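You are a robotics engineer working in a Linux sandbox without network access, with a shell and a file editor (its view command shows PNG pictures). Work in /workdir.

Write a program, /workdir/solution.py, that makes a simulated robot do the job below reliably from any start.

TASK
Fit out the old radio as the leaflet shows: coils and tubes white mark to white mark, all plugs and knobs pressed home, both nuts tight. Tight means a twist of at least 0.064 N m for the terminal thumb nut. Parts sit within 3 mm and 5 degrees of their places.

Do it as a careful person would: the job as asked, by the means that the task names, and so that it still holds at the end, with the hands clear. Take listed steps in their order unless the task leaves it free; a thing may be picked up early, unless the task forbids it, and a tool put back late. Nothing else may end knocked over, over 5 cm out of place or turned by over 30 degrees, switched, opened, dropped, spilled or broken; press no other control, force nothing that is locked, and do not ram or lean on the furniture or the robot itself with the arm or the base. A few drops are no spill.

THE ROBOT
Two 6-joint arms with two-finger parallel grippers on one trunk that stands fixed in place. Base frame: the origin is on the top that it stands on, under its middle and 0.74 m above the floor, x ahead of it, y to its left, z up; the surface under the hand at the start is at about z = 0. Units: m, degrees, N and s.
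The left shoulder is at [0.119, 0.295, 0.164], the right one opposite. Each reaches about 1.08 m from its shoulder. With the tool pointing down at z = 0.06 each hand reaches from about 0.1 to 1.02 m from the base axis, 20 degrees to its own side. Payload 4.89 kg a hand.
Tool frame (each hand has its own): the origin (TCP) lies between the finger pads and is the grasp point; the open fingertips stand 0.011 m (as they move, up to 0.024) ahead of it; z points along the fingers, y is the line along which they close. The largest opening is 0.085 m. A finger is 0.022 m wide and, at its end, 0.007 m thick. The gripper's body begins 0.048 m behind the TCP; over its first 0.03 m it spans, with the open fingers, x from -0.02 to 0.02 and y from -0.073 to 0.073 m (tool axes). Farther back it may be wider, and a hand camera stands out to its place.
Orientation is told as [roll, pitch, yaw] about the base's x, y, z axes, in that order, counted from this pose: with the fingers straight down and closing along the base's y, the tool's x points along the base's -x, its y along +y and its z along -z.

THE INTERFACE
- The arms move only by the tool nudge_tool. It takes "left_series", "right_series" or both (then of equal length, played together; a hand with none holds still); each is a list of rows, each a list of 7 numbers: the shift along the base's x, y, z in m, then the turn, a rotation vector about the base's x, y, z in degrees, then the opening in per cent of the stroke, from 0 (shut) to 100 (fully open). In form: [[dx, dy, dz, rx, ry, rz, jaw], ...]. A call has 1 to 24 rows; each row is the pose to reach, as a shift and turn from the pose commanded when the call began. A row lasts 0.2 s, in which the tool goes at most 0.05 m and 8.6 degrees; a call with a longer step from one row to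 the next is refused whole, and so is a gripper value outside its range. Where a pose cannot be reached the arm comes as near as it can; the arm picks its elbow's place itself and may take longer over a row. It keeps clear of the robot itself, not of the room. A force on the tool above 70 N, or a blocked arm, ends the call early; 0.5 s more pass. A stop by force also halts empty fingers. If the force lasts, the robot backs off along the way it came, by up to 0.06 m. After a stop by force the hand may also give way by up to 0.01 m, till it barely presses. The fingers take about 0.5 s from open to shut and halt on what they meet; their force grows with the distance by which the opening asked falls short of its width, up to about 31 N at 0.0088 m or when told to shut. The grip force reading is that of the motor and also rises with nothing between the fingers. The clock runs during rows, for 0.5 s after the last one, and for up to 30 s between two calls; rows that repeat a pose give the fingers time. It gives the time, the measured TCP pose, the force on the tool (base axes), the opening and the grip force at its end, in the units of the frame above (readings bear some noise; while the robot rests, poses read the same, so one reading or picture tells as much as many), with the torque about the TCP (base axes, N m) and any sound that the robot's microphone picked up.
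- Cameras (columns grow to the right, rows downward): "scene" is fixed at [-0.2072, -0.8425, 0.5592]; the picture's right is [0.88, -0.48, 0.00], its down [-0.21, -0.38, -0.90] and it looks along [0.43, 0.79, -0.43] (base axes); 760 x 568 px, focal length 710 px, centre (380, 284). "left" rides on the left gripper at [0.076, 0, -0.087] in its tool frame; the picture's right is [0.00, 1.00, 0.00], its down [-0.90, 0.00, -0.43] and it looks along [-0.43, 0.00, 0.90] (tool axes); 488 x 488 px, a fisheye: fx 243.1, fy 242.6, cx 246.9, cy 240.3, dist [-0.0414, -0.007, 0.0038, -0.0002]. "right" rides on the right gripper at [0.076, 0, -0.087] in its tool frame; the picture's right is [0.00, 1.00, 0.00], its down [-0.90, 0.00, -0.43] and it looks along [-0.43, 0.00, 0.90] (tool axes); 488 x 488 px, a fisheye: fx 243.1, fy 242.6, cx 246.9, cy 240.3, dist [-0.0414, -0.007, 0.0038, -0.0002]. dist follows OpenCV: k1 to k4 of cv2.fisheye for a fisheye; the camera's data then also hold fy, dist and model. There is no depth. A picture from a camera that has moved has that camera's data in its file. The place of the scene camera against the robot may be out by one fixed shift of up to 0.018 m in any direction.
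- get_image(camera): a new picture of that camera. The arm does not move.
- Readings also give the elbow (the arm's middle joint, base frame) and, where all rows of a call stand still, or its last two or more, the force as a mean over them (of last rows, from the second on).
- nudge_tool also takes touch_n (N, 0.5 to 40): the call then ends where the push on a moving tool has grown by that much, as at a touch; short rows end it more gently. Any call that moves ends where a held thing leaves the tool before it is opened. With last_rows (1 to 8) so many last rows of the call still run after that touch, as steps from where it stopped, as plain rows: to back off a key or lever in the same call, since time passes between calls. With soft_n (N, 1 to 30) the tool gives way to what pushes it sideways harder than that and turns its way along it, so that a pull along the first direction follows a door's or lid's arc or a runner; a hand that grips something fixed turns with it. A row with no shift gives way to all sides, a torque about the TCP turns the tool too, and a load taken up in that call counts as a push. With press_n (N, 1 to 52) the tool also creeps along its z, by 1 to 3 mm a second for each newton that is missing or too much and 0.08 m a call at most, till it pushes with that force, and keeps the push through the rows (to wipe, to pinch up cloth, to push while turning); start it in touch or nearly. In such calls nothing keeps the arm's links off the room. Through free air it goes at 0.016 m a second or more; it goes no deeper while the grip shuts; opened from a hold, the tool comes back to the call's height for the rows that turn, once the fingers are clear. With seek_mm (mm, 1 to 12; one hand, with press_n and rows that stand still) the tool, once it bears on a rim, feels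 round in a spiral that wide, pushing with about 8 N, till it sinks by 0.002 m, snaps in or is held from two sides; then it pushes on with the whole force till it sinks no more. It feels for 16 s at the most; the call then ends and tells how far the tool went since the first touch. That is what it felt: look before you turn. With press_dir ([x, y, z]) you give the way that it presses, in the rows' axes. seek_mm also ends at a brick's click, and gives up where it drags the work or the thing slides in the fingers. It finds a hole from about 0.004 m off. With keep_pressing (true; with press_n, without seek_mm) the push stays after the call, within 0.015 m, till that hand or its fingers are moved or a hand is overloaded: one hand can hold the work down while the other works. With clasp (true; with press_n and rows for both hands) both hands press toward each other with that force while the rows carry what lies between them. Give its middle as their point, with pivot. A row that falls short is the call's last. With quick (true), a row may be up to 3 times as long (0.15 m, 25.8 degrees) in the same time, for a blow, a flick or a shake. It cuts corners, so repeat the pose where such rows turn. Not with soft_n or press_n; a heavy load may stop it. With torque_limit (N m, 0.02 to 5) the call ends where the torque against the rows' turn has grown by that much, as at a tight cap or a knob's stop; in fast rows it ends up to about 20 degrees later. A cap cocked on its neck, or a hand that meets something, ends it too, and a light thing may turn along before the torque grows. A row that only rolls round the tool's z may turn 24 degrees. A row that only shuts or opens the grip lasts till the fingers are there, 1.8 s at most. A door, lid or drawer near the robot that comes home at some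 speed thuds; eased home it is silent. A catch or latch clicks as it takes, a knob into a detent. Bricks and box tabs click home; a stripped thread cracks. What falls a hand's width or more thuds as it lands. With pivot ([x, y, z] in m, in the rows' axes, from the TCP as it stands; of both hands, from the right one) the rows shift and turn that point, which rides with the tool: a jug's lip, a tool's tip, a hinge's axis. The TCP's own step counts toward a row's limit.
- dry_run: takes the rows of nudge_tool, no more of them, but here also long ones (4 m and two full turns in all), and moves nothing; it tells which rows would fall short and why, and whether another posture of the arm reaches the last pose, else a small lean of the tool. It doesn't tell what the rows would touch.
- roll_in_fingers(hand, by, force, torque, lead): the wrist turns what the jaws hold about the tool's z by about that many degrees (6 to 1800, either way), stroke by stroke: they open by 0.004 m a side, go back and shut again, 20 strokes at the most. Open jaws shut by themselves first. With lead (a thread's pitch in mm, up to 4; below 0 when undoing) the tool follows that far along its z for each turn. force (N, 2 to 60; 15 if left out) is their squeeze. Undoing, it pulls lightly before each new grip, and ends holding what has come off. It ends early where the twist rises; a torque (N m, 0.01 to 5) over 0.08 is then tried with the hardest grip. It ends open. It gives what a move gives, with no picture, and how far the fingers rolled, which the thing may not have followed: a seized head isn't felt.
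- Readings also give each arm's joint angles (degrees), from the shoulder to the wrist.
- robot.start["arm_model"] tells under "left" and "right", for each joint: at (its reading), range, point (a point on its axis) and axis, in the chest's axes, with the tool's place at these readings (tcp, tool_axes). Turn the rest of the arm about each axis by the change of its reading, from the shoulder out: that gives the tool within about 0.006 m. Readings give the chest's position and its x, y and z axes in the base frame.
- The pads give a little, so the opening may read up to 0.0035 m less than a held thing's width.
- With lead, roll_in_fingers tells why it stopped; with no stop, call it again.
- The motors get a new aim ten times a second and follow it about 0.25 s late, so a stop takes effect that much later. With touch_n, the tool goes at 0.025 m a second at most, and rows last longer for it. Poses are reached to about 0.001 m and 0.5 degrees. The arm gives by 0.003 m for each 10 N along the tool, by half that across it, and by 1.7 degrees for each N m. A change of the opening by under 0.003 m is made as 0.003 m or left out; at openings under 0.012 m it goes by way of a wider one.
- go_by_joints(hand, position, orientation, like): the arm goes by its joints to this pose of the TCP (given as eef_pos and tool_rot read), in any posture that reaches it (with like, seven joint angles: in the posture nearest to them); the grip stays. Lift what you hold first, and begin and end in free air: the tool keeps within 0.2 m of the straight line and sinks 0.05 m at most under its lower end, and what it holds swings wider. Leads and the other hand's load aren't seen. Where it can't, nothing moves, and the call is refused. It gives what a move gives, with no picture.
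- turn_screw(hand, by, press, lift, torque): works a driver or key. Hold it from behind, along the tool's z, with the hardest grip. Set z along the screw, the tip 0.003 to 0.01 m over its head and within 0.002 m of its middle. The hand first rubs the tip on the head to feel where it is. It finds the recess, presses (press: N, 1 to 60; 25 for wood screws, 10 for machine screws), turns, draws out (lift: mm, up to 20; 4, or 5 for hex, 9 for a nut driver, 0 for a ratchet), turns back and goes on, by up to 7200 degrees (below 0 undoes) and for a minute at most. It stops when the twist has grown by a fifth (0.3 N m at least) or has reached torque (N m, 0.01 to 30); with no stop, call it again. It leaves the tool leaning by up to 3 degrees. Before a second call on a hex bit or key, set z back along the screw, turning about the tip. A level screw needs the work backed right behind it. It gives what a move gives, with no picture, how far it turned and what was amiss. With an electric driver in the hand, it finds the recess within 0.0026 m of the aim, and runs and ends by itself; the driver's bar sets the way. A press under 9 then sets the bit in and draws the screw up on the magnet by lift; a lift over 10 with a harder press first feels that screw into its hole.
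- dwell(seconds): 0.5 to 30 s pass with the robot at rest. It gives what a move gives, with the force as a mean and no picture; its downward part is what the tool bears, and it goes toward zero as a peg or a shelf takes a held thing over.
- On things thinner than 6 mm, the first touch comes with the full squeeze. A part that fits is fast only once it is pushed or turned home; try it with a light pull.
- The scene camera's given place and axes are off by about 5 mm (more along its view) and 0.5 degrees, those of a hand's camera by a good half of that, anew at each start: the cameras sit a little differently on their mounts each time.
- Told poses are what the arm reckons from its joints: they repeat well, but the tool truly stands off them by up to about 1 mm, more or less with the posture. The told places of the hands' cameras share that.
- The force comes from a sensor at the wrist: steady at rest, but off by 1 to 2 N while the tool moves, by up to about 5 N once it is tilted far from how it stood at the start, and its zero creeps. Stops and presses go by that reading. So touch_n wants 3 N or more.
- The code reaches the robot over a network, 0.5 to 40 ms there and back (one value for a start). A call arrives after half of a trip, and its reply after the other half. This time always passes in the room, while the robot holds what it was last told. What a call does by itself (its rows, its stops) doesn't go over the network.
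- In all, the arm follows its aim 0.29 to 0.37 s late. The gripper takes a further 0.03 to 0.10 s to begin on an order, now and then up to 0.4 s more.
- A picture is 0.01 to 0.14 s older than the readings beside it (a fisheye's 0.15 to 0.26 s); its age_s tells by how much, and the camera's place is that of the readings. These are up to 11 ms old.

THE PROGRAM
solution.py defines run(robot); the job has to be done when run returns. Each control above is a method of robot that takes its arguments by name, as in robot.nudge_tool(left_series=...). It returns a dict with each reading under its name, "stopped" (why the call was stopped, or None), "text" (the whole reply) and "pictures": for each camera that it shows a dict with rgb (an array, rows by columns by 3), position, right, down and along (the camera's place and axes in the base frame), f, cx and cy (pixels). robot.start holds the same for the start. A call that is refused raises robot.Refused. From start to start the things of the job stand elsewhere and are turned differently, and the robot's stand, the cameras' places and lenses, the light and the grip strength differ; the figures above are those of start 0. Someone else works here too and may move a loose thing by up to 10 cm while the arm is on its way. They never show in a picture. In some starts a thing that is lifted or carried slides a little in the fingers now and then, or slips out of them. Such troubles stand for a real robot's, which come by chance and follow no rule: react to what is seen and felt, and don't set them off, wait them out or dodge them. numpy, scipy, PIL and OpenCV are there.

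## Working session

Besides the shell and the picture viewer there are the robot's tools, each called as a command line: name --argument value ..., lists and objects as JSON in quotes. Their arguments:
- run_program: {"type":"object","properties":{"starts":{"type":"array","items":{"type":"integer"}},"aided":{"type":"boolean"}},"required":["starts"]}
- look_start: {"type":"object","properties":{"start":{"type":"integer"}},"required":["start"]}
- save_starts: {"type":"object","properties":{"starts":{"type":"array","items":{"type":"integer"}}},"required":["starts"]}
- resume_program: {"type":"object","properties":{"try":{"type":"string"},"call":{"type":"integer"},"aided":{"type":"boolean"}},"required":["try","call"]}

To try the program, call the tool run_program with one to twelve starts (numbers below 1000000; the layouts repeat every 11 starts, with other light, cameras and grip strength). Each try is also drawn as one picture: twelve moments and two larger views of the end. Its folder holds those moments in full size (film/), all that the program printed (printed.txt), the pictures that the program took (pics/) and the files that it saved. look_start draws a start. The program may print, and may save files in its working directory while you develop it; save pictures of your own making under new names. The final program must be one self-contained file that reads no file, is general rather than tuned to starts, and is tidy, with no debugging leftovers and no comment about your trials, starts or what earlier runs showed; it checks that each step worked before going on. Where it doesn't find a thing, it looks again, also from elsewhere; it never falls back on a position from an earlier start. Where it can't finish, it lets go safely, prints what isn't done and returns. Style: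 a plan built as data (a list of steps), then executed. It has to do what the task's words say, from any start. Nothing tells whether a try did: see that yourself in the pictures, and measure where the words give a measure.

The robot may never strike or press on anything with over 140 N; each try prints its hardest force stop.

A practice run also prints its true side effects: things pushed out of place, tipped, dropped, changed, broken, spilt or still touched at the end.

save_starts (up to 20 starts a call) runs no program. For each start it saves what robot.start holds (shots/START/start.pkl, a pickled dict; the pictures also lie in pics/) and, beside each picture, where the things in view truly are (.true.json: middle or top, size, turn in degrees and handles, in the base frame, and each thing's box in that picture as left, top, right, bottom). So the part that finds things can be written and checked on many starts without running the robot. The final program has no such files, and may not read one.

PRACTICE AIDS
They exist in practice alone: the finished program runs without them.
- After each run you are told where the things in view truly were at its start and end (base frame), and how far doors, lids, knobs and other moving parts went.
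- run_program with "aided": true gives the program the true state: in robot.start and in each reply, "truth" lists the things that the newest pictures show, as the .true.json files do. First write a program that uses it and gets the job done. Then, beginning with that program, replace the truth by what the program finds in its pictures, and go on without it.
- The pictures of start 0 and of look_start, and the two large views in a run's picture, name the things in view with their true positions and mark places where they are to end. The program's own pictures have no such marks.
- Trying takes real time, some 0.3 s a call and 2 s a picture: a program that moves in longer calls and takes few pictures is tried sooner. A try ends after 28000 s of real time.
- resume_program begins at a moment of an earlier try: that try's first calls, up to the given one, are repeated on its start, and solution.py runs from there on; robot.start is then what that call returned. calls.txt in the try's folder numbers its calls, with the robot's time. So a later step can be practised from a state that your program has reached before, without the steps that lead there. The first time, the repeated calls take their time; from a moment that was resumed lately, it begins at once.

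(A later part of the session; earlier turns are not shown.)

```bash
cd /workdir && cat dev/c4_chart.py dev/d1_grips.py dev/d2_scene.py
```

```text
# ---------------------------------------------------------------------------------------------
# Finding things on the bench
# ---------------------------------------------------------------------------------------------

CELL = 0.002


def hues(rgb):
    level = np.log(rgb + np.float32(4))
    return level - level[..., 1:2] * np.float32((1, 0, 1))


def mat_hue(views):
    """The mat's colour for one camera: the commonest one in front of the robot."""
    points = np.mgrid[0.1:0.55:0.01, -0.5:0.5:0.01, 0:1].reshape(3, -1).T
    seen = []
    for view in views:
        local = apply(inverse(view.place()), points)
        seen.append(hues(view.sample(view.rgb, view.pixels(local[view.sees(local)])))[:, [0, 2, 1]])
    seen = np.vstack(seen)
    hue = np.median(seen, 0)
    for width in (0.15, 0.08):
        hue = np.median(seen[norm(seen[:, :2] - hue[:2]) < width], 0)
    return hue


class Chart:
    """Views laid flat on a level plane and merged: for each tint, how well each cell matches it."""

    def __init__(self, views, mats, height, low, high):
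        self.low = np.array(low, float)
        xs, ys = (np.arange(a, b, CELL, dtype=np.float32) for a, b in zip(low, high))
        self.points = np.stack(np.broadcast_arrays(xs[:, None], ys[None], np.float32(height)), -1)
        self.tints = {name: np.zeros(self.points.shape[:2], np.float32) for name in TINTS}
        total = np.full(self.points.shape[:2], 1e-9, np.float32)
        for view in views:
            local = apply(inverse(view.place()), self.points).astype(np.float32)
            seen = view.sees(local)
            colour = hues(view.sample(view.rgb, view.pixels(local)))[..., [0, 2, 1]] - np.float32(mats[view.hand])
            plain = np.float32(seen & (norm(colour[..., :2]) < 0.11) & (abs(colour[..., 2]) < 0.8))[..., None]
            blurred = cv2.GaussianBlur(np.concatenate([colour * plain, plain], -1), (0, 0), 12)
            colour -= blurred[..., :3] / (blurred[..., 3:] + 0.01)
            distance = norm(local)
            steepness = (view.place()[2, 3] - height) / distance
            weight = np.float32(seen * np.maximum(steepness, 0) ** 8 / distance ** 2)
            total += weight
            for name, (middle, spread) in TINTS.items():
                off = (colour - np.float32(middle)) / np.float32(spread)
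                self.tints[name] += weight * np.exp(-0.5 * np.einsum("ijk,ijk->ij", off, off))
        for tint in self.tints.values():
            tint /= total
        self.seen = total > 1e-3
        self.tints["thing"] = self.seen - self.tints["mat"]

    def erase(self, solids):
        """Blank out the cells under the solids."""
        for solid in solids:
            level = self.points * (1, 1, 0) + Z * solid.place[2, 3]
            covered = solid.distance(level) < 0.002
            for name, tint in self.tints.items():
                tint[covered] = 0.6 * (name == "mat")

    def matches(self, look, angles=(0,), count=6, least=0.35):
        """The best places for a look: score, middle and angle of each."""
        u, v = np.mgrid[-120:121, -120:121] * CELL / MM
        half = int(max(np.hypot(u, v)[region(u, v)].max() for _, region, _ in look) * MM / CELL) + 1
        u, v = np.mgrid[-half:half + 1, -half:half + 1] * CELL / MM
        best, best_angle = np.zeros((2, *self.seen.shape), np.float32)
        for angle in angles:
            cos, sin = np.cos(np.radians(angle)), np.sin(np.radians(angle))
            kernels = {}
            for name, region, weight in look:
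                inside = region(u * cos + v * sin, v * cos - u * sin)
                kernels[name] = kernels.get(name, 0) + np.float32(inside * weight / inside.sum())
            score = sum(cv2.filter2D(self.tints[name], -1, kernel, borderType=cv2.BORDER_CONSTANT)
                        for name, kernel in kernels.items())
            best_angle[score > best] = angle
            best = np.maximum(best, score)
        cells = np.argwhere((best == ndimage.maximum_filter(best, 13)) & (best > least))
        found = [(float(best[i, j]), self.low + CELL * np.array([i, j]), float(best_angle[i, j])) for i, j in cells]
        return sorted(found, key=lambda match: -match[0])[:count]


def best_views(views, point, count):
    """The views that show a point best."""
    shown = [(norm(local), i) for i, view in enumerate(views)
             for local in [apply(inverse(view.place()), point)] if view.sees(local)]
    return [views[i] for _, i in sorted(shown)[:count]]


def fit_resting(kind, place, views, floor=0.0):
    """Fit a part that rests on a floor. One end of a plug may lie on something; only several views tell."""
    if not kind.base:
        return fit(kind.shape, place, views, [0.005, 0.005, 0.0005, 0, 0, 0], (5, 4, 3, 2, 1.5))[:2]
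    if len(views) > 1:
        place = fit(kind.shape, place, views, [0.004, 0.005, 0.005, 8, 5, 0], (4, 3, 2, 1.5))[0]
        level = kind.resting(kind.middle(place), heading(place[:3, 2]), floor)
        rise = BELLY * (place[2, 2] - level[2, 2])
        rise *= abs(rise) > 0.0035
        place = frame(level[:3, 3] + Z * max(-rise, 0), level[:3, 2] + Z * rise / BELLY, Z)
    return fit(kind.shape, place, views, [0.0005, 0.005, 0.005, 8, 0.7, 0], (6, 4, 3, 2, 1.5))[:2]


def find_board(chart, views, shape, look):
    """The pose of a flat thing that stands on the bench, or None."""
    fits = []
    for score, middle, angle in chart.matches(look, range(0, 180, 3), 2, 0.5):
        near = best_views(views, (*middle, 0.02), 4)
        for half_turn in (0, 180):
            place = pose((*middle, 0), turn(Z * (angle + half_turn)))
            place, support, _ = fit(shape, place, near, [0.006, 0.006, 0.0003, 0, 0, 3], (5, 4, 3, 2, 1.5))
            fits.append((score + support, support, place))
    _, support, place = max(fits, key=lambda entry: entry[0], default=(0, 0, None))
    return place if support > 0.28 else None


def find_parts(chart, views, kind, floor=0.0):
    """What may be parts of a kind, each with its merit, the surest first."""
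    found = []
    for score, middle, angle in chart.matches(kind.look, range(0, 360, 12) if kind.base else (0,), 6, 0.45):
        place = kind.resting(middle, angle, floor)
        place, support = fit_resting(kind, place, best_views(views, kind.middle(place), 4), floor)
        found.append((score + support, Part(kind, place)))
    return sorted(found, key=lambda entry: -entry[0])


# ---------------------------------------------------------------------------------------------
# Choosing how to take hold
# ---------------------------------------------------------------------------------------------

HOVER = 0.065


@dataclass
class Grasp:
    """A way to take a part off the table; one that is not `direct` serves only to lay it elsewhere."""
    part: Part
    tool: np.ndarray
    width: float
    spare: float
    direct: bool
    hand: str = None


def side_grip(width, along=11, depth=12, roll=0, pitch=0, flip=0):
    """The tool across a plug, coming from its +x side, with the camera toward the pins."""
    axes = turn(Z * roll) @ turn(Y * pitch) @ frame((0, 0, 0), -X, -Z)[:3, :3] @ turn(Z * flip)
    return backed(pose(Z * along * MM, axes), finger_reach(width) - depth * MM)


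def top_grip(kind, yaw=0, pitch=0):
    """The tool over a part's top; when it leans, the fingertips go no lower than when it is upright."""
    reach = finger_reach(kind.width * MM)
    tips = pointing_down(Z * (kind.hold * MM - reach + 0.011 * abs(np.sin(np.radians(pitch)))), yaw)
    return backed(tips @ pose(axes=turn(Y * pitch)), reach)


def grasps(part):
    """The ways to take a part off the table, each with what speaks against it."""
    kind = part.kind
    if not kind.base:
        for yaw, pitch, spare in itertools.product(range(0, 360, 15), (0, -15, 15, -28, 28), (16, 8)):
            tool = pose(part.place[:3, 3]) @ top_grip(kind, yaw, pitch)
            yield (pitch != 0) * 8 + abs(pitch) / 10 + (spare < 16), Grasp(part, tool, kind.width * MM, spare * MM, not pitch)
        return
    level, top = frame(part.place[:3, 3], part.place[:3, 2], Z), kind.length / MM
    spots = [(11, kind.base, 0), (5, kind.base, 1), (-13, 14.5, 4)]
    spots += [(along, 2 * kind.shape.bodies[0].radius((along + np.arange(-11, 12)) * MM).max() / MM, 9)
              for along in (38, 60, top)]
    for (along, width, cost), depth, roll, pitch, flip, spare in itertools.product(
            spots, (12, 7), (0, -15, 15, -30, 30), (0, 20, -20, 40), (0, 180), (16, 8)):
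        if along == 11 or (abs(pitch) < 30 and (along > 0 or (pitch == 0 and abs(roll) < 20))):
            cost += abs(roll) / 10 + abs(pitch) / 12 + flip / 180 + (depth < 12) + (spare < 16)
            tool = level @ side_grip(width * MM, along, depth, roll, pitch, flip)
            yield cost, Grasp(part, tool, width * MM, spare * MM, along < 20)


def crowding(leeway):
    return np.inf if leeway < -0.003 else max(0, 0.007 - leeway) * 1000


def best_grasp(body, parts, failed=()):
    """The best grasp for any of the parts, or None; grasps like those that failed count as worse."""
    options = []
    for cost, grasp in itertools.chain(*map(grasps, parts)):
        closed, opened = (hand_balls(gap) for gap in (grasp.width, grasp.width + grasp.spare))
        if (apply(grasp.tool, closed[:, :3])[:, 2] - closed[:, 3]).min() > 0.0012:
            opened[:, :3] = apply(grasp.tool, opened[:, :3])
            for hand in HANDS:
                shift, angle = apart(body.aim[hand], grasp.tool)
                across = max(0, grasp.tool[1, 3] * (1 if hand == "right" else -1))
                alike = [apart(miss.tool, grasp.tool) for miss in failed if miss.hand == hand]
                alike = sum(max(0, 10 - off / 0.008 - swing / 6) for off, swing in alike)
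                options.append((cost + 2 * shift + angle / 150 + 12 * across + alike,
                                replace(grasp, hand=hand), opened))
    best, limit = None, 50
    for cost, grasp, balls in sorted(options, key=lambda option: option[0]):
        if cost > limit:
            break
        if body.arms[grasp.hand].solve(grasp.tool) is None:
            continue
        if cost + crowding(body.room.gap(balls[None], [grasp.part])[0]) < limit:
            cost += crowding(body.leeway(grasp.hand, [backed(grasp.tool, HOVER), grasp.tool],
                                         grasp.width + grasp.spare, [grasp.part]))
            if cost < limit:
                best, limit = grasp, cost
    return best


# ---------------------------------------------------------------------------------------------
# What is where
# ---------------------------------------------------------------------------------------------

BENCH = (-0.04, -0.68), (0.72, 0.72)
SURVEY = [(x, y * side) for side in (1, -1) for x, y in ((0.42, 0.38), (0.24, 0.36), (0.14, 0.15), (0.38, 0.10))]
SECOND_LOOK = [(x, y) for y in (0.45, 0.22, 0, -0.22, -0.5) for x in (0.47, 0.22)]
SURE = 1.15  # colour score plus edge support from which a part counts as found


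class Scene:
    """The things on the bench, as the hand cameras show them."""

    def __init__(self, body):
        self.body, self.room = body, body.room
        self.mounts, self.mats = dict.fromkeys(HANDS, CAMERA_MOUNT), {}
        self.radio = self.holder = None
        self.loose, self.fitted, self.leaflet_foot = [], [], []
        self.room.solids["leaflet"] = [s for y in (-0.2, 0.2) for s in moved(LEAFLET, pose((0.44, y, 0)))]
        self.room.solids["other work"] = [Solid(pose((0.3, -0.85, 0)), np.array((0.4, 0.22, 0.06)))]

    def view(self, hand, picture):
        return View(picture, hand, {h: self.body.tool(h) for h in HANDS}, self.body.bare_hull(), self.mounts)

    def look(self, hand):
        self.body.rest(hand, 1)
        return self.view(hand, self.body.robot.get_image(camera=hand)["pictures"][hand])

    def past_fitted(self, view):
        """The view without what the fitted parts and the loads in the hands hide."""
        balls = [part.kind.balls(part.place) for part in self.fitted]
        balls += [np.column_stack([apply(view.tools[hand], load[:, :3]), load[:, 3]])
                  for hand, load in self.body.load.items() if load is not None]
        return view.behind(np.vstack(balls)) if balls else view

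    def watch(self, spots, yaw=0.0):
        """Views from high above those of the spots that a hand can get over."""
        views = []
        for x, y in spots:
            near = "left" if y > 0 else "right"
            for hand, swing in itertools.product((near, other(near)), (0, -45, 45, -90, 90, 180)):
                tool = pointing_down((x, y, 0.285), yaw + swing * np.sign(y or 1))
                tool = shifted(tool, -CAMERA_MOUNT[0, 3] * tool[:3, 0])
                if self.body.load[hand] is None and self.body.leeway(hand, [tool], STROKE) > 0.008:
                    try:
                        self.body.jaw[hand] = STROKE
                        self.body.travel(hand, tool)
                    except Trouble:
                        continue
                    views.append(self.past_fitted(self.look(hand)))
                    break
        return views

    def chart(self, views, height, bounds=BENCH, boards=True):
        """A chart of the views from which everything that is already known has been blanked out."""
        chart = Chart(views, self.mats, height, *bounds)
        chart.erase(self.leaflet_foot)
        for name in ("radio", "holder") if boards else ():
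            chart.erase(self.room.solids.get(name, [])[:1])
        return chart

    def find_left_wall(self, views):
        self.mats["left"] = mat_hue(views)
        chart = Chart(views, self.mats, 0, (0.2, 0.3), (0.55, 0.8))
        mat = np.flatnonzero(chart.tints["mat"].sum(0) > 0.5 * np.maximum(chart.seen.sum(0), 40))
        if len(mat):
            self.room.left_wall = chart.points[0, mat[-1], 1] + 0.04

    def find_fixtures(self, views):
        """Find the leaflet, the radio and the tube holder, as far as they are not known yet."""
        if not self.leaflet_foot:
            for _, middle, angle in self.chart(views, 0.002).matches(LEAFLET_LOOK, range(-6, 7), 1, 0.65):
                place = pose((*middle, 0), turn(Z * angle))
                self.room.solids["leaflet"], self.room.back_wall = moved(LEAFLET, place), middle[0] + 0.21
                self.leaflet_foot = [Solid(place @ pose((0.15, 0, 0)), np.array((0.15, 0.22, 0.01)))]
        if self.radio is None:
            self.set_radio(find_board(self.chart(views, 0.022), views, RADIO, RADIO_LOOK))
        if self.holder is None:
            self.holder = find_board(self.chart(views, 0.02), views, HOLDER, HOLDER_LOOK)
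            self.room.solids["holder"] = [] if self.holder is None else moved(HOLDER.bodies, self.holder)

    def set_radio(self, place):
        if place is not None and self.radio is not None:
            for part in self.fitted:
                self.put(part, place @ inverse(self.radio) @ part.place)
        if place is not None:
            self.radio, self.room.solids["radio"] = place, moved(RADIO.bodies, place)

    def put(self, part, place):
        part.place = place
        self.room.solids[part] = moved(part.kind.shape.bodies, place)

    def forget(self, part):
        self.room.solids.pop(part, None)
        self.loose = [known for known in self.loose if known is not part]

    def missing(self, wanted):
        kinds = list(wanted)
        for part in self.loose:
            if part.kind in kinds:
                kinds.remove(part.kind)
        return kinds

    def find_loose(self, views, wanted):
        """Add those of the wanted parts that are not known yet and that the views show."""
        if not self.missing(wanted):
            return
        charts = {True: self.chart(views, 0.018), False: self.chart(views, 0.005)}
        blanked = []
        for kind in dict.fromkeys(self.missing(wanted)):
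            for part in self.loose:
                for chart in charts.values() if part not in blanked else ():
                    chart.erase([Solid(pose(b[:3]), np.full(3, b[3] + 0.002), True) for b in part.kind.balls(part.place)])
            blanked = list(self.loose)
            for merit, part in find_parts(charts[bool(kind.base)], views, kind):
                crowded = any(known.kind is kind and norm(known.middle - part.middle) < 0.8 * kind.width * MM
                              for known in self.loose)
                if merit > SURE and kind in self.missing(wanted) and not crowded:
                    self.loose.append(part)
                    self.put(part, part.place)

    def calibrate(self, hand, views):
        """Learn how the hand's camera sits on its mount by turning it above the radio."""
        for height, yaw in itertools.product((0.14, 0.19), sorted(range(-180, 180, 15), key=abs)):
            tools = [pointing_down((*self.radio[:2, 3], height), yaw + swing) for swing in (-90, 0, 90)]
            if self.body.leeway(hand, tools, STROKE) > 0.015:
                break
        self.body.travel(hand, tools[0], tools[1:])
        close = [self.look(hand)]
        for _ in tools[1:]:
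            self.body.spin(hand, -90)
            close.append(self.look(hand))
        far = best_views([view for view in views if view.hand == hand], self.radio[:3, 3], 3)
        place, support, change = fit(RADIO, self.radio, close + far, [0.004, 0.004, 0.0003, 0.1, 0.1, 1],
                                     (7, 5, 4, 3, 2, 1.5, 1.5), camera_sigma=[0.004] * 3 + [0.6] * 3)
        if support < 0.4:
            raise Trouble("the radio is not where it was seen")
        self.mounts[hand] = nudged(self.mounts[hand], change)
        self.set_radio(place)

    def survey(self, wanted):
        """Look over the whole bench, calibrate the cameras and find everything."""
        views = [self.view(hand, self.body.robot.start["pictures"][hand]) for hand in HANDS]
        views += self.watch(SURVEY[:2])
        self.find_left_wall([view for view in views if view.hand == "left"])
        for spots, yaw in ((SURVEY[2:], 0), (SECOND_LOOK, 90)):
            if self.radio is None or self.holder is None or not self.leaflet_foot:
                views += self.watch(spots, yaw)
                self.mats = {hand: mat_hue([view for view in views if view.hand == hand]) for hand in HANDS}
                self.find_fixtures(views)
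        if self.radio is None:
            raise Trouble("the radio was not found")
        for hand in reversed(HANDS):
            self.calibrate(hand, views)
        self.find_loose(views, wanted)
        if self.missing(wanted):
            self.search(wanted)

    def search(self, wanted, near=None):
        """Look again for the wanted parts that are not known: near a spot first, then everywhere."""
        if near is not None:
            x, y = np.clip(near[0], 0.16, 0.47), np.clip(near[1], -0.52, 0.42)
            self.find_loose(self.watch([(x, y - 0.05), (x + 0.02, y + 0.05)]), wanted)
        views = []
        for spots, yaw in ((SURVEY, 0), (SECOND_LOOK, 90)):
            if self.missing(wanted):
                views += self.watch(spots, yaw)
                for part in self.loose:
                    self.forget(part)
                self.find_loose(views, wanted)

    def confirm(self, part, view):
        """Check a part in a close view and correct its place; false if it is no longer there."""
        kind, view = part.kind, self.past_fitted(view)
        floor = 0.0 if kind.base else part.place[2, 3]
        place, support = fit_resting(kind, part.place, [view], floor)
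        middle = kind.middle(place)
        chart = Chart([view], self.mats, middle[2] if kind.base else floor + 0.005, middle[:2] - 0.08, middle[:2] + 0.08)
        score = max([score for score, at, _ in chart.matches(kind.look, [heading(place[:3, 2])])
                     if norm(at - middle[:2]) < 0.02], default=0)
        there = support > 0.3 and score > 0.55
        if there:
            self.put(part, place)
        return there

    def refit_radio(self, view):
        """Correct the radio's place in a close view; false if it is no longer there."""
        place, support, _ = fit(RADIO, self.radio, [self.past_fitted(view)],
                                [0.003, 0.003, 0.0007, 0.1, 0.1, 0.4], (5, 3, 2, 1.5, 1.5))
        if support > 0.3:
            self.set_radio(place)
        return support > 0.3
```

```bash
cd /workdir && cat dev/x_util.py dev/x_truth.py dev/dv.py dev/fake.py dev/sv.py dev/mont.py dev/t5.py; echo ------; cat dev/e3.py dev/e4.py; echo -----; cat dev/t_plug2.py; ls runs
```

```text
import pickle, time
def truth_room(robot):
    room=Room(); things={}
    for t in robot.start['truth']:
        things.setdefault(t['name'],[])
        if not any(u['centre']==t['centre'] for u in things[t['name']]): things[t['name']].append(t)
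    for n,ts in things.items():
        for i,t in enumerate(ts):
            c=np.array(t['centre']); R=turn(Z*t['yaw']); s=np.array(t['size'])
            if n=='leaflet':
                T=pose((c[0],c[1],0),R)@pose((0,-0.0965,0),turn(X*60))
                room.solids[n]=[Solid(T@pose((0,0.153,-0.04)),(0.21,0.153,0.04))]
            elif t['tilt']>45:
                room.solids[f'{n}{i}']=[Solid(pose(c,R@turn(X*90)),s/2,True)]
            else: room.solids[f'{n}{i}']=[Solid(pose(c,R),s/2)]
    return room,things
def snap(b,h,name,**extra):
    b.rest(h,1)
    r=b.robot.get_image(camera=h)
    pickle.dump({'pic':r['pictures'][h],'hand':h,'tool':{k:b.tool(k) for k in HANDS},'gap':{k:b.gap(k) for k in HANDS},'truth':r.get('truth'),**extra},open(f'{name}.pkl','wb'))
    return r
def viewing(target,dist,az,tilt,roll=0):
    """tool pose whose camera looks at target; az: where the camera stands, tilt from vertical"""
    back=turn(Z*az)@turn(Y*tilt)@Z
    cam=frame(np.asarray(target)+back*dist,-back,turn(Z*az)@-Y)
    cam=spun(cam,roll)@pose(axes=turn(X*-10))
    return cam@inverse(CAMERA_MOUNT)
def show(b,h,tag=''):
    s=b.state; d,a=apart(b.aim[h],b.tool(h))
    print(tag,h,'t',s['time_s'],'pos',s[h+'_eef_pos'],'rot',s[h+'_tool_rot'],'F',s[h+'_force'],'T',s[h+'_wrist_torque'],'gap',s[h+'_finger_gap'],s[h+'_grip_force'],'err',((b.tool(h)-b.aim[h])[:3,3]*1000).round(1),round(a,2),(s['stopped'] or '')[:50],flush=True)
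def look(b,h,mounts,name=None,**extra):
    r=b.robot.get_image(camera=h); pic=r['pictures'][h]
    tools={k:b.tool(k) for k in HANDS}
    if name: pickle.dump({'pic':pic,'hand':h,'tool':tools,'gap':{k:b.gap(k) for k in HANDS},'joints':{k:b.joints(k) for k in HANDS},'truth':r.get('truth'),**extra},open(f'{name}.pkl','wb'))
    balls=np.vstack([np.concatenate(b.arms[k].balls(b.joints(k),b.gap(k)),1)[0] for k in HANDS])
    v=View(pic,h,tools,balls,mounts); v.truth=r.get('truth'); return v
def extra(b):
    print('   ',{k:v for k,v in b.state.items() if k not in ('text','pictures','truth') and not k.startswith(('left_','right_','chest','time')) and 'allow a turn' not in k and v is not None},flush=True)

KINDS={'green radio coil':GREEN_COIL,'red radio coil':RED_COIL,'detector tube':DETECTOR,'amplifier tube':AMPLIFIER,'tuning dial':TUNING_DIAL,'filament knob':FILAMENT_KNOB,'terminal thumb nut':THUMB_NUT}
def true_part(t):
    k=KINDS[t['name']]; c=np.array(t['centre'])
    if not k.base or t['tilt']<20: return Part(k,pose(c*(1,1,0)))
    ax=turn(Z*(t['yaw']-90))@turn(Y*(t['tilt']-90))@X
    return Part(k,frame(c-ax*(k.length-0.014)/2,ax,Z))
def true_room(ts):
    room=Room(); parts=[]; radio=None
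    for t in ts:
        c=np.array(t['centre']); R=turn(Z*t['yaw'])
        if t['name'] in KINDS:
            p=true_part(t)
            if any(norm(q.place[:3,3]-p.place[:3,3])<0.005 for q in parts): continue
            parts.append(p); room.solids[p]=moved(p.kind.shape.bodies,p.place)
        elif t['name']=='leaflet':
            T=pose((c[0],c[1],0),R)@pose((0,-0.0965,0),turn(X*60)); room.solids['leaflet']=[Solid(T@pose((0,0.153,-0.04)),np.array((0.21,0.153,0.04)))]
        elif 'breadboard' in t['name']:
            radio=pose(c*(1,1,0),R)@pose((0,0.0,0)); room.solids['radio']=moved(RADIO.bodies,radio)
        else: room.solids[t['name']]=[Solid(pose(c,R),np.array(t['size'])/2)]
    return room,parts,radio
import sys,glob,os,pickle,time; sys.path.insert(0,'/workdir/dev')
from mont import load,mont
exec(''.join(open(f).read() for f in sorted(glob.glob('/workdir/dev/[a-d]_*.py')+glob.glob('/workdir/dev/[a-d][0-9]_*.py'),key=lambda f:os.path.basename(f).replace('_','0'))))
np.set_printoptions(suppress=True,linewidth=200,precision=4)
START=pickle.load(open('/workdir/shots/0/start.pkl','rb')); ARMS={h:Arm(h,START) for h in HANDS}
def mounts6():
    G=pickle.load(open('/workdir/dev/G6.pkl','rb'))
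    return {h:CAMERA_MOUNT@pose(np.array([G[h+k] for k in 'xyz'])/1000,turn([G[h+k] for k in 'abc'])) for h in HANDS}
def loadview(f,mounts):
    D=pickle.load(open(f,'rb'))
    balls=[]
    for h in HANDS:
        q=D['joints'][h] if 'joints' in D else ARMS[h].solve(D['tool'][h])
        if q is not None: balls.append(np.concatenate(ARMS[h].balls(q,D['gap'][h]),1)[0])
    v=View(D['pic'],D['hand'],D['tool'],np.vstack(balls),mounts); v.D=D; v.name=os.path.basename(f)[:-4]
    return v
def draw(v,items,carrier=None,scale=4,half=60,centre=None,mask=False,gain=1.0):
    cam=inverse(v.place(carrier)); o=np.clip(v.rgb[...,::-1]*gain,0,255).astype(np.uint8).copy()
    if mask: o[v.depth<5]=o[v.depth<5]//2+np.array([70,0,0],np.uint8)
    o=cv2.resize(o,None,fx=scale,fy=scale,interpolation=cv2.INTER_CUBIC); c=None
    for shape,T in items:
        rel=cam@T; e=shape.edges(inverse(rel)[:3,3]); L=apply(rel,e[:,:3]); ok=v.sees(L); uv=v.pixels(L)
        if c is None: c=(uv.min(0)+uv.max(0))/2
        for u,k in zip(uv,ok): cv2.circle(o,tuple(np.round(((u+0.5)*scale-0.5)*16).astype(int)),12,(255,255,0) if k else (255,0,255),-1,cv2.LINE_AA,4)
    if half is None: return o
    c=np.clip(c if centre is None else centre,half,487-half); x,y=(np.array(c)*scale).astype(int); h=int(half*scale)
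    return o[y-h:y+h,x-h:x+h]
from dv import *
import json,re
KINDS={'green radio coil':GREEN_COIL,'red radio coil':RED_COIL,'detector tube':DETECTOR,'amplifier tube':AMPLIFIER,'tuning dial':TUNING_DIAL,'filament knob':FILAMENT_KNOB,'terminal thumb nut':THUMB_NUT}
class Fake:
    class Refused(Exception): pass
    def __init__(s,n):
        s.start=pickle.load(open(f'/workdir/shots/{n}/start.pkl','rb')); s.arms={h:Arm(h,s.start) for h in HANDS}; s.t=0; s.st=dict(s.start); s.log=[]
        s.T={h:pose(s.start[h+'_eef_pos'],Rotation.from_euler('xyz',s.start[h+'_tool_rot'],degrees=True).as_matrix()@DOWN) for h in HANDS}; s.width={h:0 for h in HANDS}
    def nudge_tool(s,**kw):
        for h in HANDS:
            rows=kw.get(h+'_series')
            if not rows: continue
            assert len(rows)<=24
            base=prev=s.T[h]
            for r in rows:
                T=pose(base[:3,3]+r[:3],turn(r[3:6])@base[:3,:3]); d,a=apart(prev,T)
                rollonly=d<1e-3 and angle_between(prev[:3,2],T[:3,2])<0.2
                assert d<=0.05 and a<=(24 if rollonly else 8.6),(d,a)
                q=s.arms[h].solve(T); assert q is not None
                prev=T; s.t+=max(0.2,d/0.025 if 'touch_n' in kw else 0)
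            s.T[h]=T; s.st[h+'_eef_pos']=T[:3,3].tolist(); s.st[h+'_tool_rot']=Rotation.from_matrix(T[:3,:3]@DOWN).as_euler('xyz',degrees=True).tolist()
            s.st[h+'_joint angles']=np.insert(q,2,0).tolist(); s.st[h+'_finger_gap']=max(r[6]/100*0.085,s.width[h])
        s.t+=0.5; s.st['time_s']=s.t; s.st['stopped']=None; return dict(s.st)
def truth(n):
    T={}
    for f in glob.glob(f'/workdir/shots/{n}/pics/*.true.json'):
        for t in json.load(open(f))['things']: T[t['name'],tuple(t['centre'])]=t
    return list(T.values())
exec(open('/workdir/dev/x_truth.py').read())
from fake import *
RUNS=sorted(glob.glob('/workdir/runs/009_*')+glob.glob('/workdir/runs/010_*'))
M0={h:CAMERA_MOUNT for h in HANDS}
def views(run,pat='s',mounts=None):
    return [loadview(f,mounts or M0) for f in sorted(glob.glob(f'{run}/{pat}*.pkl'),key=os.path.getmtime)]
def ortho(v,x0,x1,y0,y1,res,z=0):
    xs=np.arange(x1,x0,-res); ys=np.arange(y1,y0,-res); P=np.stack(np.broadcast_arrays(xs[:,None],ys[None],z),-1)
    L=apply(inverse(v.place()),P); ok=v.sees(L.reshape(-1,3)).reshape(L.shape[:2]); im=v.sample(v.rgb,v.pixels(L))
    return im,ok,norm(P-v.place()[:3,3])
def truth_of(vs):
    out=[]
    for v in vs[::-1]:
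        for t in v.D['truth']:
            if not any(u['name']==t['name'] and norm(np.subtract(u['centre'],t['centre']))<0.02 for u in out): out.append(t)
    return out
import sys,pickle,cv2,numpy as np
def load(f):
    if f.endswith('.pkl'):
        d=pickle.load(open(f,'rb')); p=d['pic'] if 'pic' in d else d
        return cv2.cvtColor(np.asarray(p['rgb']),cv2.COLOR_RGB2BGR)
    return cv2.imread(f)
def mont(ims,cols,out,scale=1):
    ims=[cv2.resize(i,None,fx=scale,fy=scale,interpolation=cv2.INTER_CUBIC) if scale!=1 else i for i in ims]
    h=max(i.shape[0] for i in ims); w=max(i.shape[1] for i in ims)
    ims=[cv2.copyMakeBorder(i,0,h-i.shape[0],0,w-i.shape[1],cv2.BORDER_CONSTANT) for i in ims]
    while len(ims)%cols: ims.append(np.zeros_like(ims[0]))
    cv2.imwrite(out,np.vstack([np.hstack(ims[i:i+cols]) for i in range(0,len(ims),cols)]))
if __name__=='__main__':
    out,cols,scale=sys.argv[1],int(sys.argv[2]),float(sys.argv[3])
    mont([load(f) for f in sys.argv[4:]],cols,out,scale)
from sv import *
CAL=pickle.load(open('CAL.pkl','rb')); KN={k.name:k for k in KINDS.values()}
WANT=[GREEN_COIL,RED_COIL,DETECTOR]+[AMPLIFIER]*3+[TUNING_DIAL]*2+[FILAMENT_KNOB]+[THUMB_NUT]*2
OUT={}
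for run,(m,R,mats) in CAL.items():
    n=int(run[-2:])%11; b=Body(Fake(n),Room()); sc=Scene(b); sc.mounts=m; vs=views(run,'s',m); t0=time.time()
    sc.find_left_wall([v for v in vs if v.hand=='left'][:3]); sc.mats=mats; sc.find_fixtures(vs); sc.find_loose(vs,WANT)
    line=f'{run[-2:]} {time.time()-t0:.0f}s wall {sc.room.left_wall:.3f} miss {[k.name for k in sc.missing(WANT)]} tilt {[round(np.degrees(p.place[2,2])) for p in sc.loose if p.kind.base]}'
    OUT[n]=dict(wall=(sc.room.left_wall,sc.room.back_wall),leaflet=sc.room.solids['leaflet'][0].place,radio=sc.radio,holder=sc.holder,loose=[(p.kind.name,p.place) for p in sc.loose])
    for v in views(run,'hov',m):
        kind=KN[v.D['kind']]; exp=kind.middle(v.D['part']); p=min((p for p in sc.loose if p.kind is kind),key=lambda p:norm(p.middle-exp)); old=p.place
        su=fit_resting(kind,old,[v])[1]; ok=sc.confirm(p,v); line+=f' |{kind.name[:3]} {"" if ok else "NO "}{su:.2f} {norm(p.middle-kind.middle(old))*1000:.1f}'
    print(line)
pickle.dump(OUT,open('SC.pkl','wb'))
------

def run(robot):
    t0=time.time(); print(list(robot.start.keys()))
    robot.start.setdefault('arm_model',ARM_MODEL); robot.start['truth']=TRUTH6
    room,things=truth_room(robot); b=Body(robot,room); B='right'; b.jaw[B]=0
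    del room.solids['red radio coil0']
    RT=pose((0.28578,0.02622,0),turn(Z*-87.85))@pose((0,0.00245,0)); inB=IN_RED
    def refit(name,blockers=()):
        v=look(b,B,MOUNTS,name)
        T,s,_=fit(RADIO,RT,[v],[0.003,0.003,0.0005,0.1,0.1,1],blockers=blockers); d=inverse(RT)@T
        print('radio',(d[:3,3]*1000).round(2),heading(d[:3,0]),s); return T
    RT=refit('above',[Solid(b.tool(B)@inB@pose((0,0,0.033)),(0.018,0.018,0.033),True)])
    def seat(e): return RT@pose((-0.028+e[0]*MM,0.052+e[1]*MM,0.041),turn(Z*(-90+e[2])))@inverse(inB)
    def rep(tag,TB): show(b,B,f'{tag} d={((b.tool(B)-TB)[:3,3]*1000).round(1)}'); extra(b)
    for e in ((2.5,0,0),(0,0,9),(0,1.5,0),(0,0,5),(-1,0,0),(0,0,0)):
        TB=seat(e); b.glide(B,shifted(TB,0.016*Z))
        b.slide(B,shifted(TB,0.002*Z),0.005,touch_n=6); rep(f'touch {e}',seat((0,0,0)))
        if e!=(0,0,0):
            b.slide(B,shifted(TB,0.017*Z),0.02); rep('out',seat((0,0,0)))
    h0=(b.tool(B)[2,3]-TB[2,3])*1000
    for mm in np.arange(h0-2,-16,-2):
        st=b.slide(B,shifted(TB,mm/1000*Z)); rep(f'{mm:.1f}',TB)
        if st or b.force(B)[2]>29: break
    look(b,B,MOUNTS,'in')
    b.glide(B,b.tool(B)); b.grip(B,0.05); rep('open',TB)
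    b.glide(B,shifted(TB,0.05*Z)); v=look(b,B,MOUNTS,'after'); print([u for u in v.truth if 'red' in u['name'] or 'bread' in u['name']])
    S=RT@pose((-0.028,0.052,0.041)); top=pose(apply(S,(0,0,0.0655+0.024)),TB[:3,:3])
    b.grip(B,0); b.glide(B,shifted(top,0.012*Z)); b.slide(B,shifted(top,-0.006*Z),0.006,touch_n=5); rep('top',top)
    b.rest(B,6,press_n=35); rep('pressed',top); print(b.state['text'])
    b.glide(B,shifted(top,0.04*Z)); b.grip(B,0.085); v=look(b,B,MOUNTS,'after2'); print([u for u in v.truth if 'red' in u['name'] or 'bread' in u['name']])
    room.solids['red']=[Solid(S@pose((0,0,0.033)),(0.019,0.019,0.033),True)]
    print('wall',time.time()-t0,'sim',b.state['time_s'])
    def pick(name,i,shape,z,gap,tag,yaw):
        c=np.array(things[name][i]['centre'])*(1,1,0); T=pose(c); G=pointing_down(c+Z*z,yaw)
        b.travel(B,shifted(G,0.06*Z)); v=look(b,B,MOUNTS,tag+'_hover')
        T,s,_=fit(shape,T,[v],[0.003,0.003,0.0003,0,0,0]); print(tag,'fit',(T[:3,3]-c)*1000,s)
        G=pointing_down(T[:3,3]*(1,1,0)+Z*z,yaw); b.grip(B,gap); b.glide(B,G); show(b,B,'down'); b.grip(B,0); show(b,B,'grip')
        del room.solids[f'{name}{i}']; inH=inverse(G)@T
        b.glide(B,shifted(G,0.06*Z)); v=look(b,B,MOUNTS,tag+'_held',part=inH)
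        T2,s,_=fit(shape,inH,[v],[0.002,0.002,0.0005,0.5,0.5,0],carrier=B); print('in hand',((inverse(inH)@T2)[:3,3]*1000).round(2),s)
        b.load[B]=np.array([[*apply(inH,(0,0,0.012)),shape.bodies[0].half[0]]]); return inH,G
    # dial
    for name,i,shape,z,gap,tag,k in (('tuning dial',1,DIAL,0.0335,0.05,'dial',1),('filament knob',0,KNOB,0.033,0.04,'knob',2)):
        inH,G=pick(name,i,shape,z,gap,tag,0)
        def seat(e): return pointing_down(apply(RT,np.array((DRUMS[k][0][0]+e[0],DRUMS[k][0][1]+e[1],DRUMS[k][2]))*MM)+Z*z,0)
        b.travel(B,shifted(seat((0,0)),0.06*Z))
        RT=refit(tag+'_above',[Solid(b.tool(B)@inH@pose((0,0,0.012)),shape.bodies[0].half,True)]+room.solids['red'])
        for e in ((3,0),(0,2),(-1.2,0),(0,0)) if k==1 else ((0,0),):
            TB=seat(e); b.glide(B,shifted(TB,0.017*Z))
            b.slide(B,shifted(TB,0.002*Z),0.005,touch_n=6); rep(f'touch {e}',seat((0,0)))
            if e!=(0,0): b.slide(B,shifted(TB,0.018*Z),0.02); rep('out',seat((0,0)))
        h0=(b.tool(B)[2,3]-TB[2,3])*1000
        for mm in np.arange(h0-2,-16,-2):
            st=b.slide(B,shifted(TB,mm/1000*Z)); rep(f'{mm:.1f}',TB)
            if st or b.force(B)[2]>29: break
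        look(b,B,MOUNTS,tag+'_in'); b.glide(B,b.tool(B)); b.grip(B,gap); b.load[B]=None
        b.glide(B,shifted(TB,0.06*Z)); v=look(b,B,MOUNTS,tag+'_after'); print([u for u in v.truth if name==u['name'] or 'bread' in u['name']])
        print('wall',time.time()-t0,'sim',b.state['time_s'])
    z=0.0255; inH,G=pick('terminal thumb nut',1,NUT,z,0.035,'nut',0)
    TB=pointing_down(apply(RT,np.array((*POSTS[0],COLLAR_TOP))*MM)+Z*z,0)
    b.travel(B,shifted(TB,0.06*Z)); RT=refit('nut_above',room.solids['red'])
    TB=pointing_down(apply(RT,np.array((*POSTS[0],COLLAR_TOP))*MM)+Z*z,0)
    b.glide(B,shifted(TB,0.016*Z)); b.slide(B,TB,0.005,touch_n=4); rep('nut touch',TB); look(b,B,MOUNTS,'nut_on')
    for by,lead in ((360,1.0),(720,1.0)):
        b.call('roll_in_fingers',hand=B,by=by,lead=lead,torque=0.08); rep('rolled',TB); print(b.state['text']); b.aim[B]=b.tool(B)
        v=look(b,B,MOUNTS,f'nut_{by}'); print([u for u in v.truth if 'nut' in u['name'] or 'bread' in u['name']])
        print('wall',time.time()-t0,'sim',b.state['time_s'])

def run(robot):
    t0=time.time(); 
    robot.start.setdefault('arm_model',ARM_MODEL); robot.start['truth']=TRUTH6
    room,things=truth_room(robot); b=Body(robot,room); B='right'
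    RT=pose((0.28578,0.02622,0),turn(Z*-87.85))@pose((0,0.00245,0)); inB=IN_RED
    def refit(name,blockers=()):
        v=look(b,B,MOUNTS,name)
        T,s,_=fit(RADIO,RT,[v],[0.003,0.003,0.0005,0.1,0.1,1],blockers=blockers); d=inverse(RT)@T
        print('radio',(d[:3,3]*1000).round(2),heading(d[:3,0]),s); return T
    def rep(tag,TB): show(b,B,f'{tag} d={((b.tool(B)-TB)[:3,3]*1000).round(1)} {b.state.get("heard")}')
    room.solids['red']=[]
    def pick(name,i,shape,z,gap,tag,yaw):
        c=np.array(things[name][i]['centre'])*(1,1,0); T=pose(c); G=pointing_down(c+Z*z,yaw)
        b.travel(B,shifted(G,0.06*Z)); v=look(b,B,MOUNTS,tag+'_hover')
        T,s,_=fit(shape,T,[v],[0.003,0.003,0.0003,0,0,0]); print(tag,'fit',(T[:3,3]-c)*1000,s)
        G=pointing_down(T[:3,3]*(1,1,0)+Z*z,yaw); b.grip(B,gap); b.glide(B,G); show(b,B,'down'); b.grip(B,0); show(b,B,'grip')
        del room.solids[f'{name}{i}']; inH=inverse(G)@T
        b.glide(B,shifted(G,0.06*Z)); v=look(b,B,MOUNTS,tag+'_held',part=inH)
        T2,s,_=fit(shape,inH,[v],[0.002,0.002,0.0005,0.5,0.5,0],carrier=B); print('in hand',((inverse(inH)@T2)[:3,3]*1000).round(2),s)
        b.load[B]=np.array([[*apply(inH,(0,0,0.012)),shape.bodies[0].half[0]]]); return inH,G
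    # dial
    for name,i,shape,z,gap,tag,k in (('tuning dial',1,DIAL,0.0335,0.05,'dial',1),('filament knob',0,KNOB,0.033,0.04,'knob',2)):
        inH,G=pick(name,i,shape,z,gap,tag,0)
        def seat(e): return pointing_down(apply(RT,np.array((DRUMS[k][0][0]+e[0],DRUMS[k][0][1]+e[1],DRUMS[k][2]))*MM)+Z*z,0)
        b.travel(B,shifted(seat((0,0)),0.06*Z))
        RT=refit(tag+'_above',[Solid(b.tool(B)@inH@pose((0,0,0.012)),shape.bodies[0].half,True)]+room.solids['red'])
        for e in ((3,0),(0,2),(-1.2,0),(0,0)) if k==1 else ((0,0),):
            TB=seat(e); b.glide(B,shifted(TB,0.017*Z))
            b.slide(B,shifted(TB,0.002*Z),0.005,touch_n=6); rep(f'touch {e}',seat((0,0)))
            if e!=(0,0): b.slide(B,shifted(TB,0.018*Z),0.02); rep('out',seat((0,0)))
        h0=(b.tool(B)[2,3]-TB[2,3])*1000
        for mm in np.arange(h0-2,-16,-2):
            st=b.slide(B,shifted(TB,mm/1000*Z)); rep(f'{mm:.1f}',TB)
            if st or b.force(B)[2]>29 or b.state.get('heard'): break
        look(b,B,MOUNTS,tag+'_in'); b.glide(B,b.tool(B)); b.grip(B,gap); b.load[B]=None
        b.glide(B,shifted(TB,0.06*Z)); v=look(b,B,MOUNTS,tag+'_after'); print([u for u in v.truth if name==u['name'] or 'bread' in u['name']])
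        print('wall',time.time()-t0,'sim',b.state['time_s'])
    z=0.0255; inH,G=pick('terminal thumb nut',1,NUT,z,0.035,'nut',0)
    TB=pointing_down(apply(RT,np.array((*POSTS[0],COLLAR_TOP))*MM)+Z*z,0)
    b.travel(B,shifted(TB,0.06*Z)); RT=refit('nut_above',room.solids['red'])
    TB=pointing_down(apply(RT,np.array((*POSTS[0],COLLAR_TOP))*MM)+Z*z,0)
    b.glide(B,shifted(TB,0.016*Z)); b.slide(B,TB,0.005,touch_n=4); rep('nut touch',TB); look(b,B,MOUNTS,'nut_on')
    for by,lead in ((360,1.0),(720,1.0),(721,1.0)):
        b.call('roll_in_fingers',hand=B,by=by,lead=lead,torque=0.08); rep('rolled',TB); extra(b); b.aim[B]=b.tool(B)
        v=look(b,B,MOUNTS,f'nut_{by}'); print([u for u in v.truth if 'nut' in u['name'] or 'bread' in u['name']])
        print('wall',time.time()-t0,'sim',b.state['time_s'])
-----
from t_plug import *
obs=[]
for h in HANDS: addsix(P,S,'m'+h,0.4,0.05)
cam=lambda P,v: v.place()@six(P,'m'+v.hand)
def best(sh,T0,vs,sig,carrier=None):
    return max((fit(sh,spun(T0,r),vs,sig,carrier=carrier)[:2] for r in (-15,0,15)),key=lambda r:r[1])[0]
for tag,kind in (('red','coil'),('det','tube')):
    L=lambda n: loadview(f'/workdir/runs/006_start6/{tag}_{n}.pkl',m)
    T=pickle.load(open(f'in_{tag}.pkl','rb')); addsix(P,S,tag+'B',1,1)
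    vs=[L(n) for n in ('spin0','spin1','spin2','spin3','heldB')]; B=other(vs[0].hand); A=vs[0].hand
    for v in vs: obs.append((v,lambda P,v=v,T=T,B=B,tag=tag:inverse(cam(P,v))@v.tools[B]@T@six(P,tag+'B'),kind))
    vs=[L(n) for n in ('heldA','preA','preB')]; addsix(P,S,tag+'A',1,1)
    T=best(build(P,kind),vs[0].D['part'],vs,[0.002,0.002,0.003,3,3,8],A); d=inverse(vs[0].D['part'])@T; print(tag,'inA',d[:3,3]*1000,d[:2,2]*57.3,heading(d[:3,0]))
    for v in vs: obs.append((v,lambda P,v=v,T=T,A=A,tag=tag:inverse(cam(P,v))@v.tools[A]@T@six(P,tag+'A'),kind))
    vs=[L('hover')]; T0=vs[0].D['part']
    vs+=[loadview(f,m) for f in sorted(glob.glob('/workdir/runs/005_start6/r*.pkl'))]
    vs=[v for v in vs if v.sees(apply(inverse(v.place()),apply(T0,[(0,0,0.03)]))).all() and norm(v.place()[:3,3]-T0[:3,3])<0.24 and v.place()[2,3]>0.14]
    T=best(build(P,kind),T0,vs,[0.003,0.003,0.003,5,5,8]); addsix(P,S,tag+'T',1,1); print(tag,'table',len(vs),T[:3,3]*1000,np.degrees(np.arcsin(T[2,2])),np.degrees(np.arcsin(T[2,0])),heading(T[:3,2]),heading(T0[:3,2]))
    for v in vs: obs.append((v,lambda P,v=v,T=T,tag=tag:inverse(cam(P,v))@T@six(P,tag+'T'),kind))
P=refine(build,P,S,obs,m,reaches=(3,2,2,1.5))
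ims=[draw(v,[(build(P,k),v.place()@fn(P))],scale=3,half=65) for v,fn,k in obs if 'spin' not in v.name and 'rad' not in v.name and 'preA' not in v.name]
mont(ims,5,'/workdir/pics/m1.png')
002_start1
003_start0
004_start0
005_start6
006_start6
007_start6
008_start6
009_start11
009_start12
010_start13
010_start14
010_start15
010_start16
010_start17
010_start18
010_start19
010_start20
010_start21
011_start0
011_start1
011_start3
011_start7
011_start8
011_start9
```

View /workdir/start0/pics/000_scene.png

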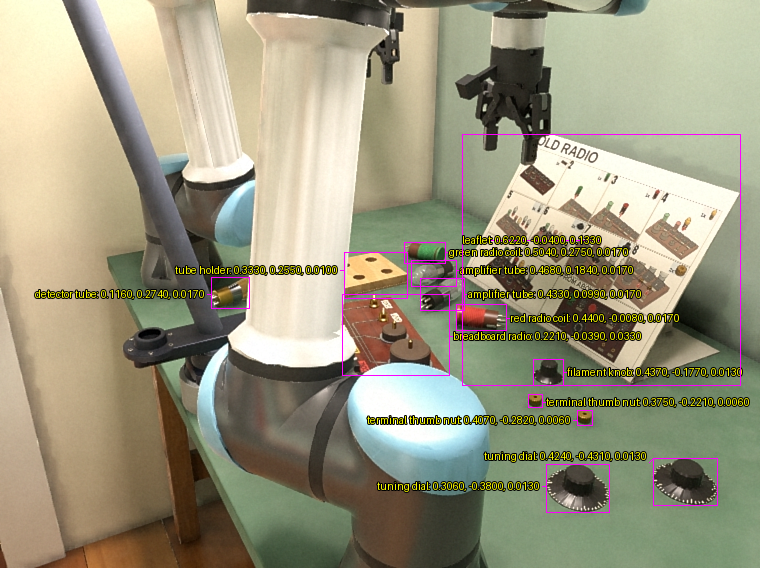

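```bash
cd /workdir && cat dev/e2.py dev/e5.py; ls runs/006_start6; cd dev; python3 mont.py /workdir/pics/m1.png 4 0.8 ../runs/006_start6/red_{hover,heldA,preA,preB,spin0,spin1,heldB}.pkl ../runs/006_start6/det_{spin0,spin1,spin2,spin3,heldB}.pkl
```

```text
def run(robot):
    t0=time.time()
    room,things=truth_room(robot); b=Body(robot,room)
    RT=pose((0.28578,0.02622,0),turn(Z*-87.85))
    def do(name,idx,sock,A,mid,topgrip,tag,err=(0,0,0)):
        B=other(A); t=things[name][idx]
        ax=turn(Z*(t['yaw']-90))@X; ax=unit(ax+Z*0.035)
        P=frame(np.array(t['centre'])-ax*mid,ax,turn(Z*t['yaw'])@X)
        g=apply(P,(0,0,0.011)); G=frame((g[0],g[1],0.0265),-Z,-ax)
        b.travel(A,shifted(G,0.07*Z)); snap(b,A,tag+'_hover',part=P)
        b.grip(A,0.046); b.glide(A,G); show(b,A,'down')
        b.grip(A,0); show(b,A,'grip'); del room.solids[f'{name}{idx}']
        inA=inverse(G)@P
        b.load[A]=np.array([[*apply(inA,(0,0,s)),0.019] for s in np.linspace(0,mid*2,5)])
        b.glide(A,shifted(G,0.06*Z)); show(b,A,'lift'); snap(b,A,tag+'_heldA',part=inA)
        s=1 if B=='left' else -1
        HA=frame((0.33,0,0.2),(0,s,-1),(0,-s,-1)); PH=HA@inA
        HB=frame(apply(PH,(0,0,topgrip)),-PH[:3,2],HA[:3,2])
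        b.travel(A,HA); show(b,A,'at handover')
        b.travel(B,shifted(HB,-0.09*HB[:3,2])); b.grip(B,0.056)
        snap(b,B,tag+'_preB'); snap(b,A,tag+'_preA')
        print('spacing',b.spacing(B,b.arms[B].solve(HB)))
        print(b.slide(B,HB,0.06)); show(b,B,'B in'); show(b,A)
        b.grip(B,0); show(b,B,'B grip'); show(b,A)
        snap(b,A,tag+'_bothA')
        b.grip(A,0.06); show(b,B,'A open')
        inB=inverse(HB)@PH; b.load[A]=None
        b.load[B]=np.array([[*apply(inB,(0,0,s)),0.019] for s in np.linspace(0,mid*2,5)])
        b.glide(A,shifted(HA,-0.04*HA[:3,2])); b.grip(A,0.085)
        snap(b,B,tag+'_heldB',part=inB)
        for k,a in enumerate((0,60,120,180)):
            b.glide(A,shifted(HA,-0.04*HA[:3,2]))
            T=spun(HB,(a-90)*1.0); q=b.arms[B].solve(T); print('spin',a,q,b.spacing(B,q))
            b.glide(B,T); snap(b,A,tag+f'_spin{k}',part=b.tool(B)@inB)
        b.glide(B,HB); b.glide(A,shifted(HA,-0.1*HA[:3,2]))
        S=RT@pose(((sock-2.5)*0.056+err[0],0.05454+err[1],0.0411),turn(Z*(-90+err[2])))
        TB=S@inverse(inB)
        b.travel(B,shifted(TB,0.07*Z)); snap(b,B,tag+'_above',part=inB); show(b,B,'above')
        b.glide(B,shifted(TB,0.018*Z)); snap(b,B,tag+'_near',part=inB); show(b,B,'near')
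        for mm in np.arange(16,-12,-1.5):
            st=b.slide(B,shifted(TB,mm/1000*Z)); b.rest(B,1); show(b,B,f'{mm} {1000*(b.tool(B)[2,3]-TB[2,3]):.1f}')
            for k in b.state:
                if 'sound' in k or 'hear' in k: print(k,b.state[k])
            if st or b.force(B)[2]>36: break
        print(b.state['text'])
        snap(b,B,tag+'_in',part=inB)
        b.glide(B,b.tool(B)); b.grip(B,0.05); b.load[B]=None
        b.glide(B,shifted(TB,0.07*Z)); r=snap(b,B,tag+'_after'); print([u for u in r['truth'] if u['name']==name], S[:3,3])
        room.solids[tag]=[Solid(S@pose((0,0,mid+0.007)),(0.019,0.019,mid+0.007),True)]
        b.grip(B,0.085)
    do('red radio coil',0,2,'left',0.0255,0.052,'red')
    print('wall',time.time()-t0,'sim',b.state['time_s'])
    do('detector tube',0,3,'right',0.0385,0.065,'det')
    print('wall',time.time()-t0,'sim',b.state['time_s'])

def run(robot):
    t0=time.time(); room=Room(); b=Body(robot,room); mounts={h:CAMERA_MOUNT for h in HANDS}; seen=list(robot.start['truth'])
    room.solids['leaflet']=[Solid(pose((0.45,0.0,0),turn(Z*-90))@pose(axes=turn(X*60))@pose((0,0.153,-0.04)),np.array((0.42,0.153,0.04)))]
    for h in HANDS: pickle.dump({'pic':robot.start['pictures'][h],'hand':h,'tool':{k:b.tool(k) for k in HANDS},'gap':{k:b.gap(k) for k in HANDS},'joints':{k:b.joints(k) for k in HANDS},'truth':robot.start['truth']},open(f'start_{h}.pkl','wb'))
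    def shot(h,name,**kw):
        b.rest(h,1); v=look(b,h,mounts,name,**kw); seen.extend(v.truth); return v
    def latest():
        out=[]
        for t in seen[::-1]:
            if not any(u['name']==t['name'] and norm(np.subtract(u['centre'],t['centre']))<0.02 for u in out): out.append(t)
        return out
    def calib(h):
        r,_,radio=true_room(latest()); room.solids=r.solids
        for z,yaw in sorted(itertools.product((0.14,0.19),range(-180,180,15)),key=lambda o:o[0]*5000+abs(o[1])):
            ps=[pointing_down((*radio[:2,3],z),yaw+a) for a in (-90,0,90)]
            if b.leeway(h,ps)>0.015: break
        b.travel(h,ps[0],ps[1:]); shot(h,f'cal_{h}_0')
        for i in (1,2): b.spin(h,-90); shot(h,f'cal_{h}_{i}')
    for h,s in (('left',1),('right',-1)):
        for i,(x,y,yaw) in enumerate([(0.42,0.38,0),(0.24,0.36,0),(0.14,0.17,-45),(0.38,0.10,0)]):
            T=pointing_down((x,y*s,0.285),yaw*s); T=shifted(T,-0.076*T[:3,0])
            b.travel(h,T); shot(h,f'sur_{h}_{i}')
    calib('right'); calib('left')
    print('wall',time.time()-t0,'sim',b.state['time_s'])
    r,parts,radio=true_room(latest()); room.solids=r.solids
    for i,p in enumerate(sorted(parts,key=lambda p:(-p.kind.base,-p.place[1,3]))):
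        if not p.kind.base and i%2: continue
        for g in best_grasps(b,[p]):
            try: b.travel(g.hand,backed(g.tool,HOVER),[g.tool]); shot(g.hand,f'hov_{i}',kind=p.kind.name,part=p.place); break
            except Trouble as e: print(p.kind.name,e)
        else: print('no grasp',p.kind.name,p.place[:3,3])
    print('wall',time.time()-t0,'sim',b.state['time_s'])
calls.txt
det_above.pkl
det_after.pkl
det_bothA.pkl
det_heldA.pkl
det_heldB.pkl
det_hover.pkl
det_in.pkl
det_near.pkl
det_preA.pkl
det_preB.pkl
det_spin0.pkl
det_spin1.pkl
det_spin2.pkl
det_spin3.pkl
film
film.png
pics
printed.txt
red_above.pkl
red_after.pkl
red_bothA.pkl
red_heldA.pkl
red_heldB.pkl
red_hover.pkl
red_in.pkl
red_near.pkl
red_preA.pkl
red_preB.pkl
red_spin0.pkl
red_spin1.pkl
red_spin2.pkl
red_spin3.pkl
solution.py
```

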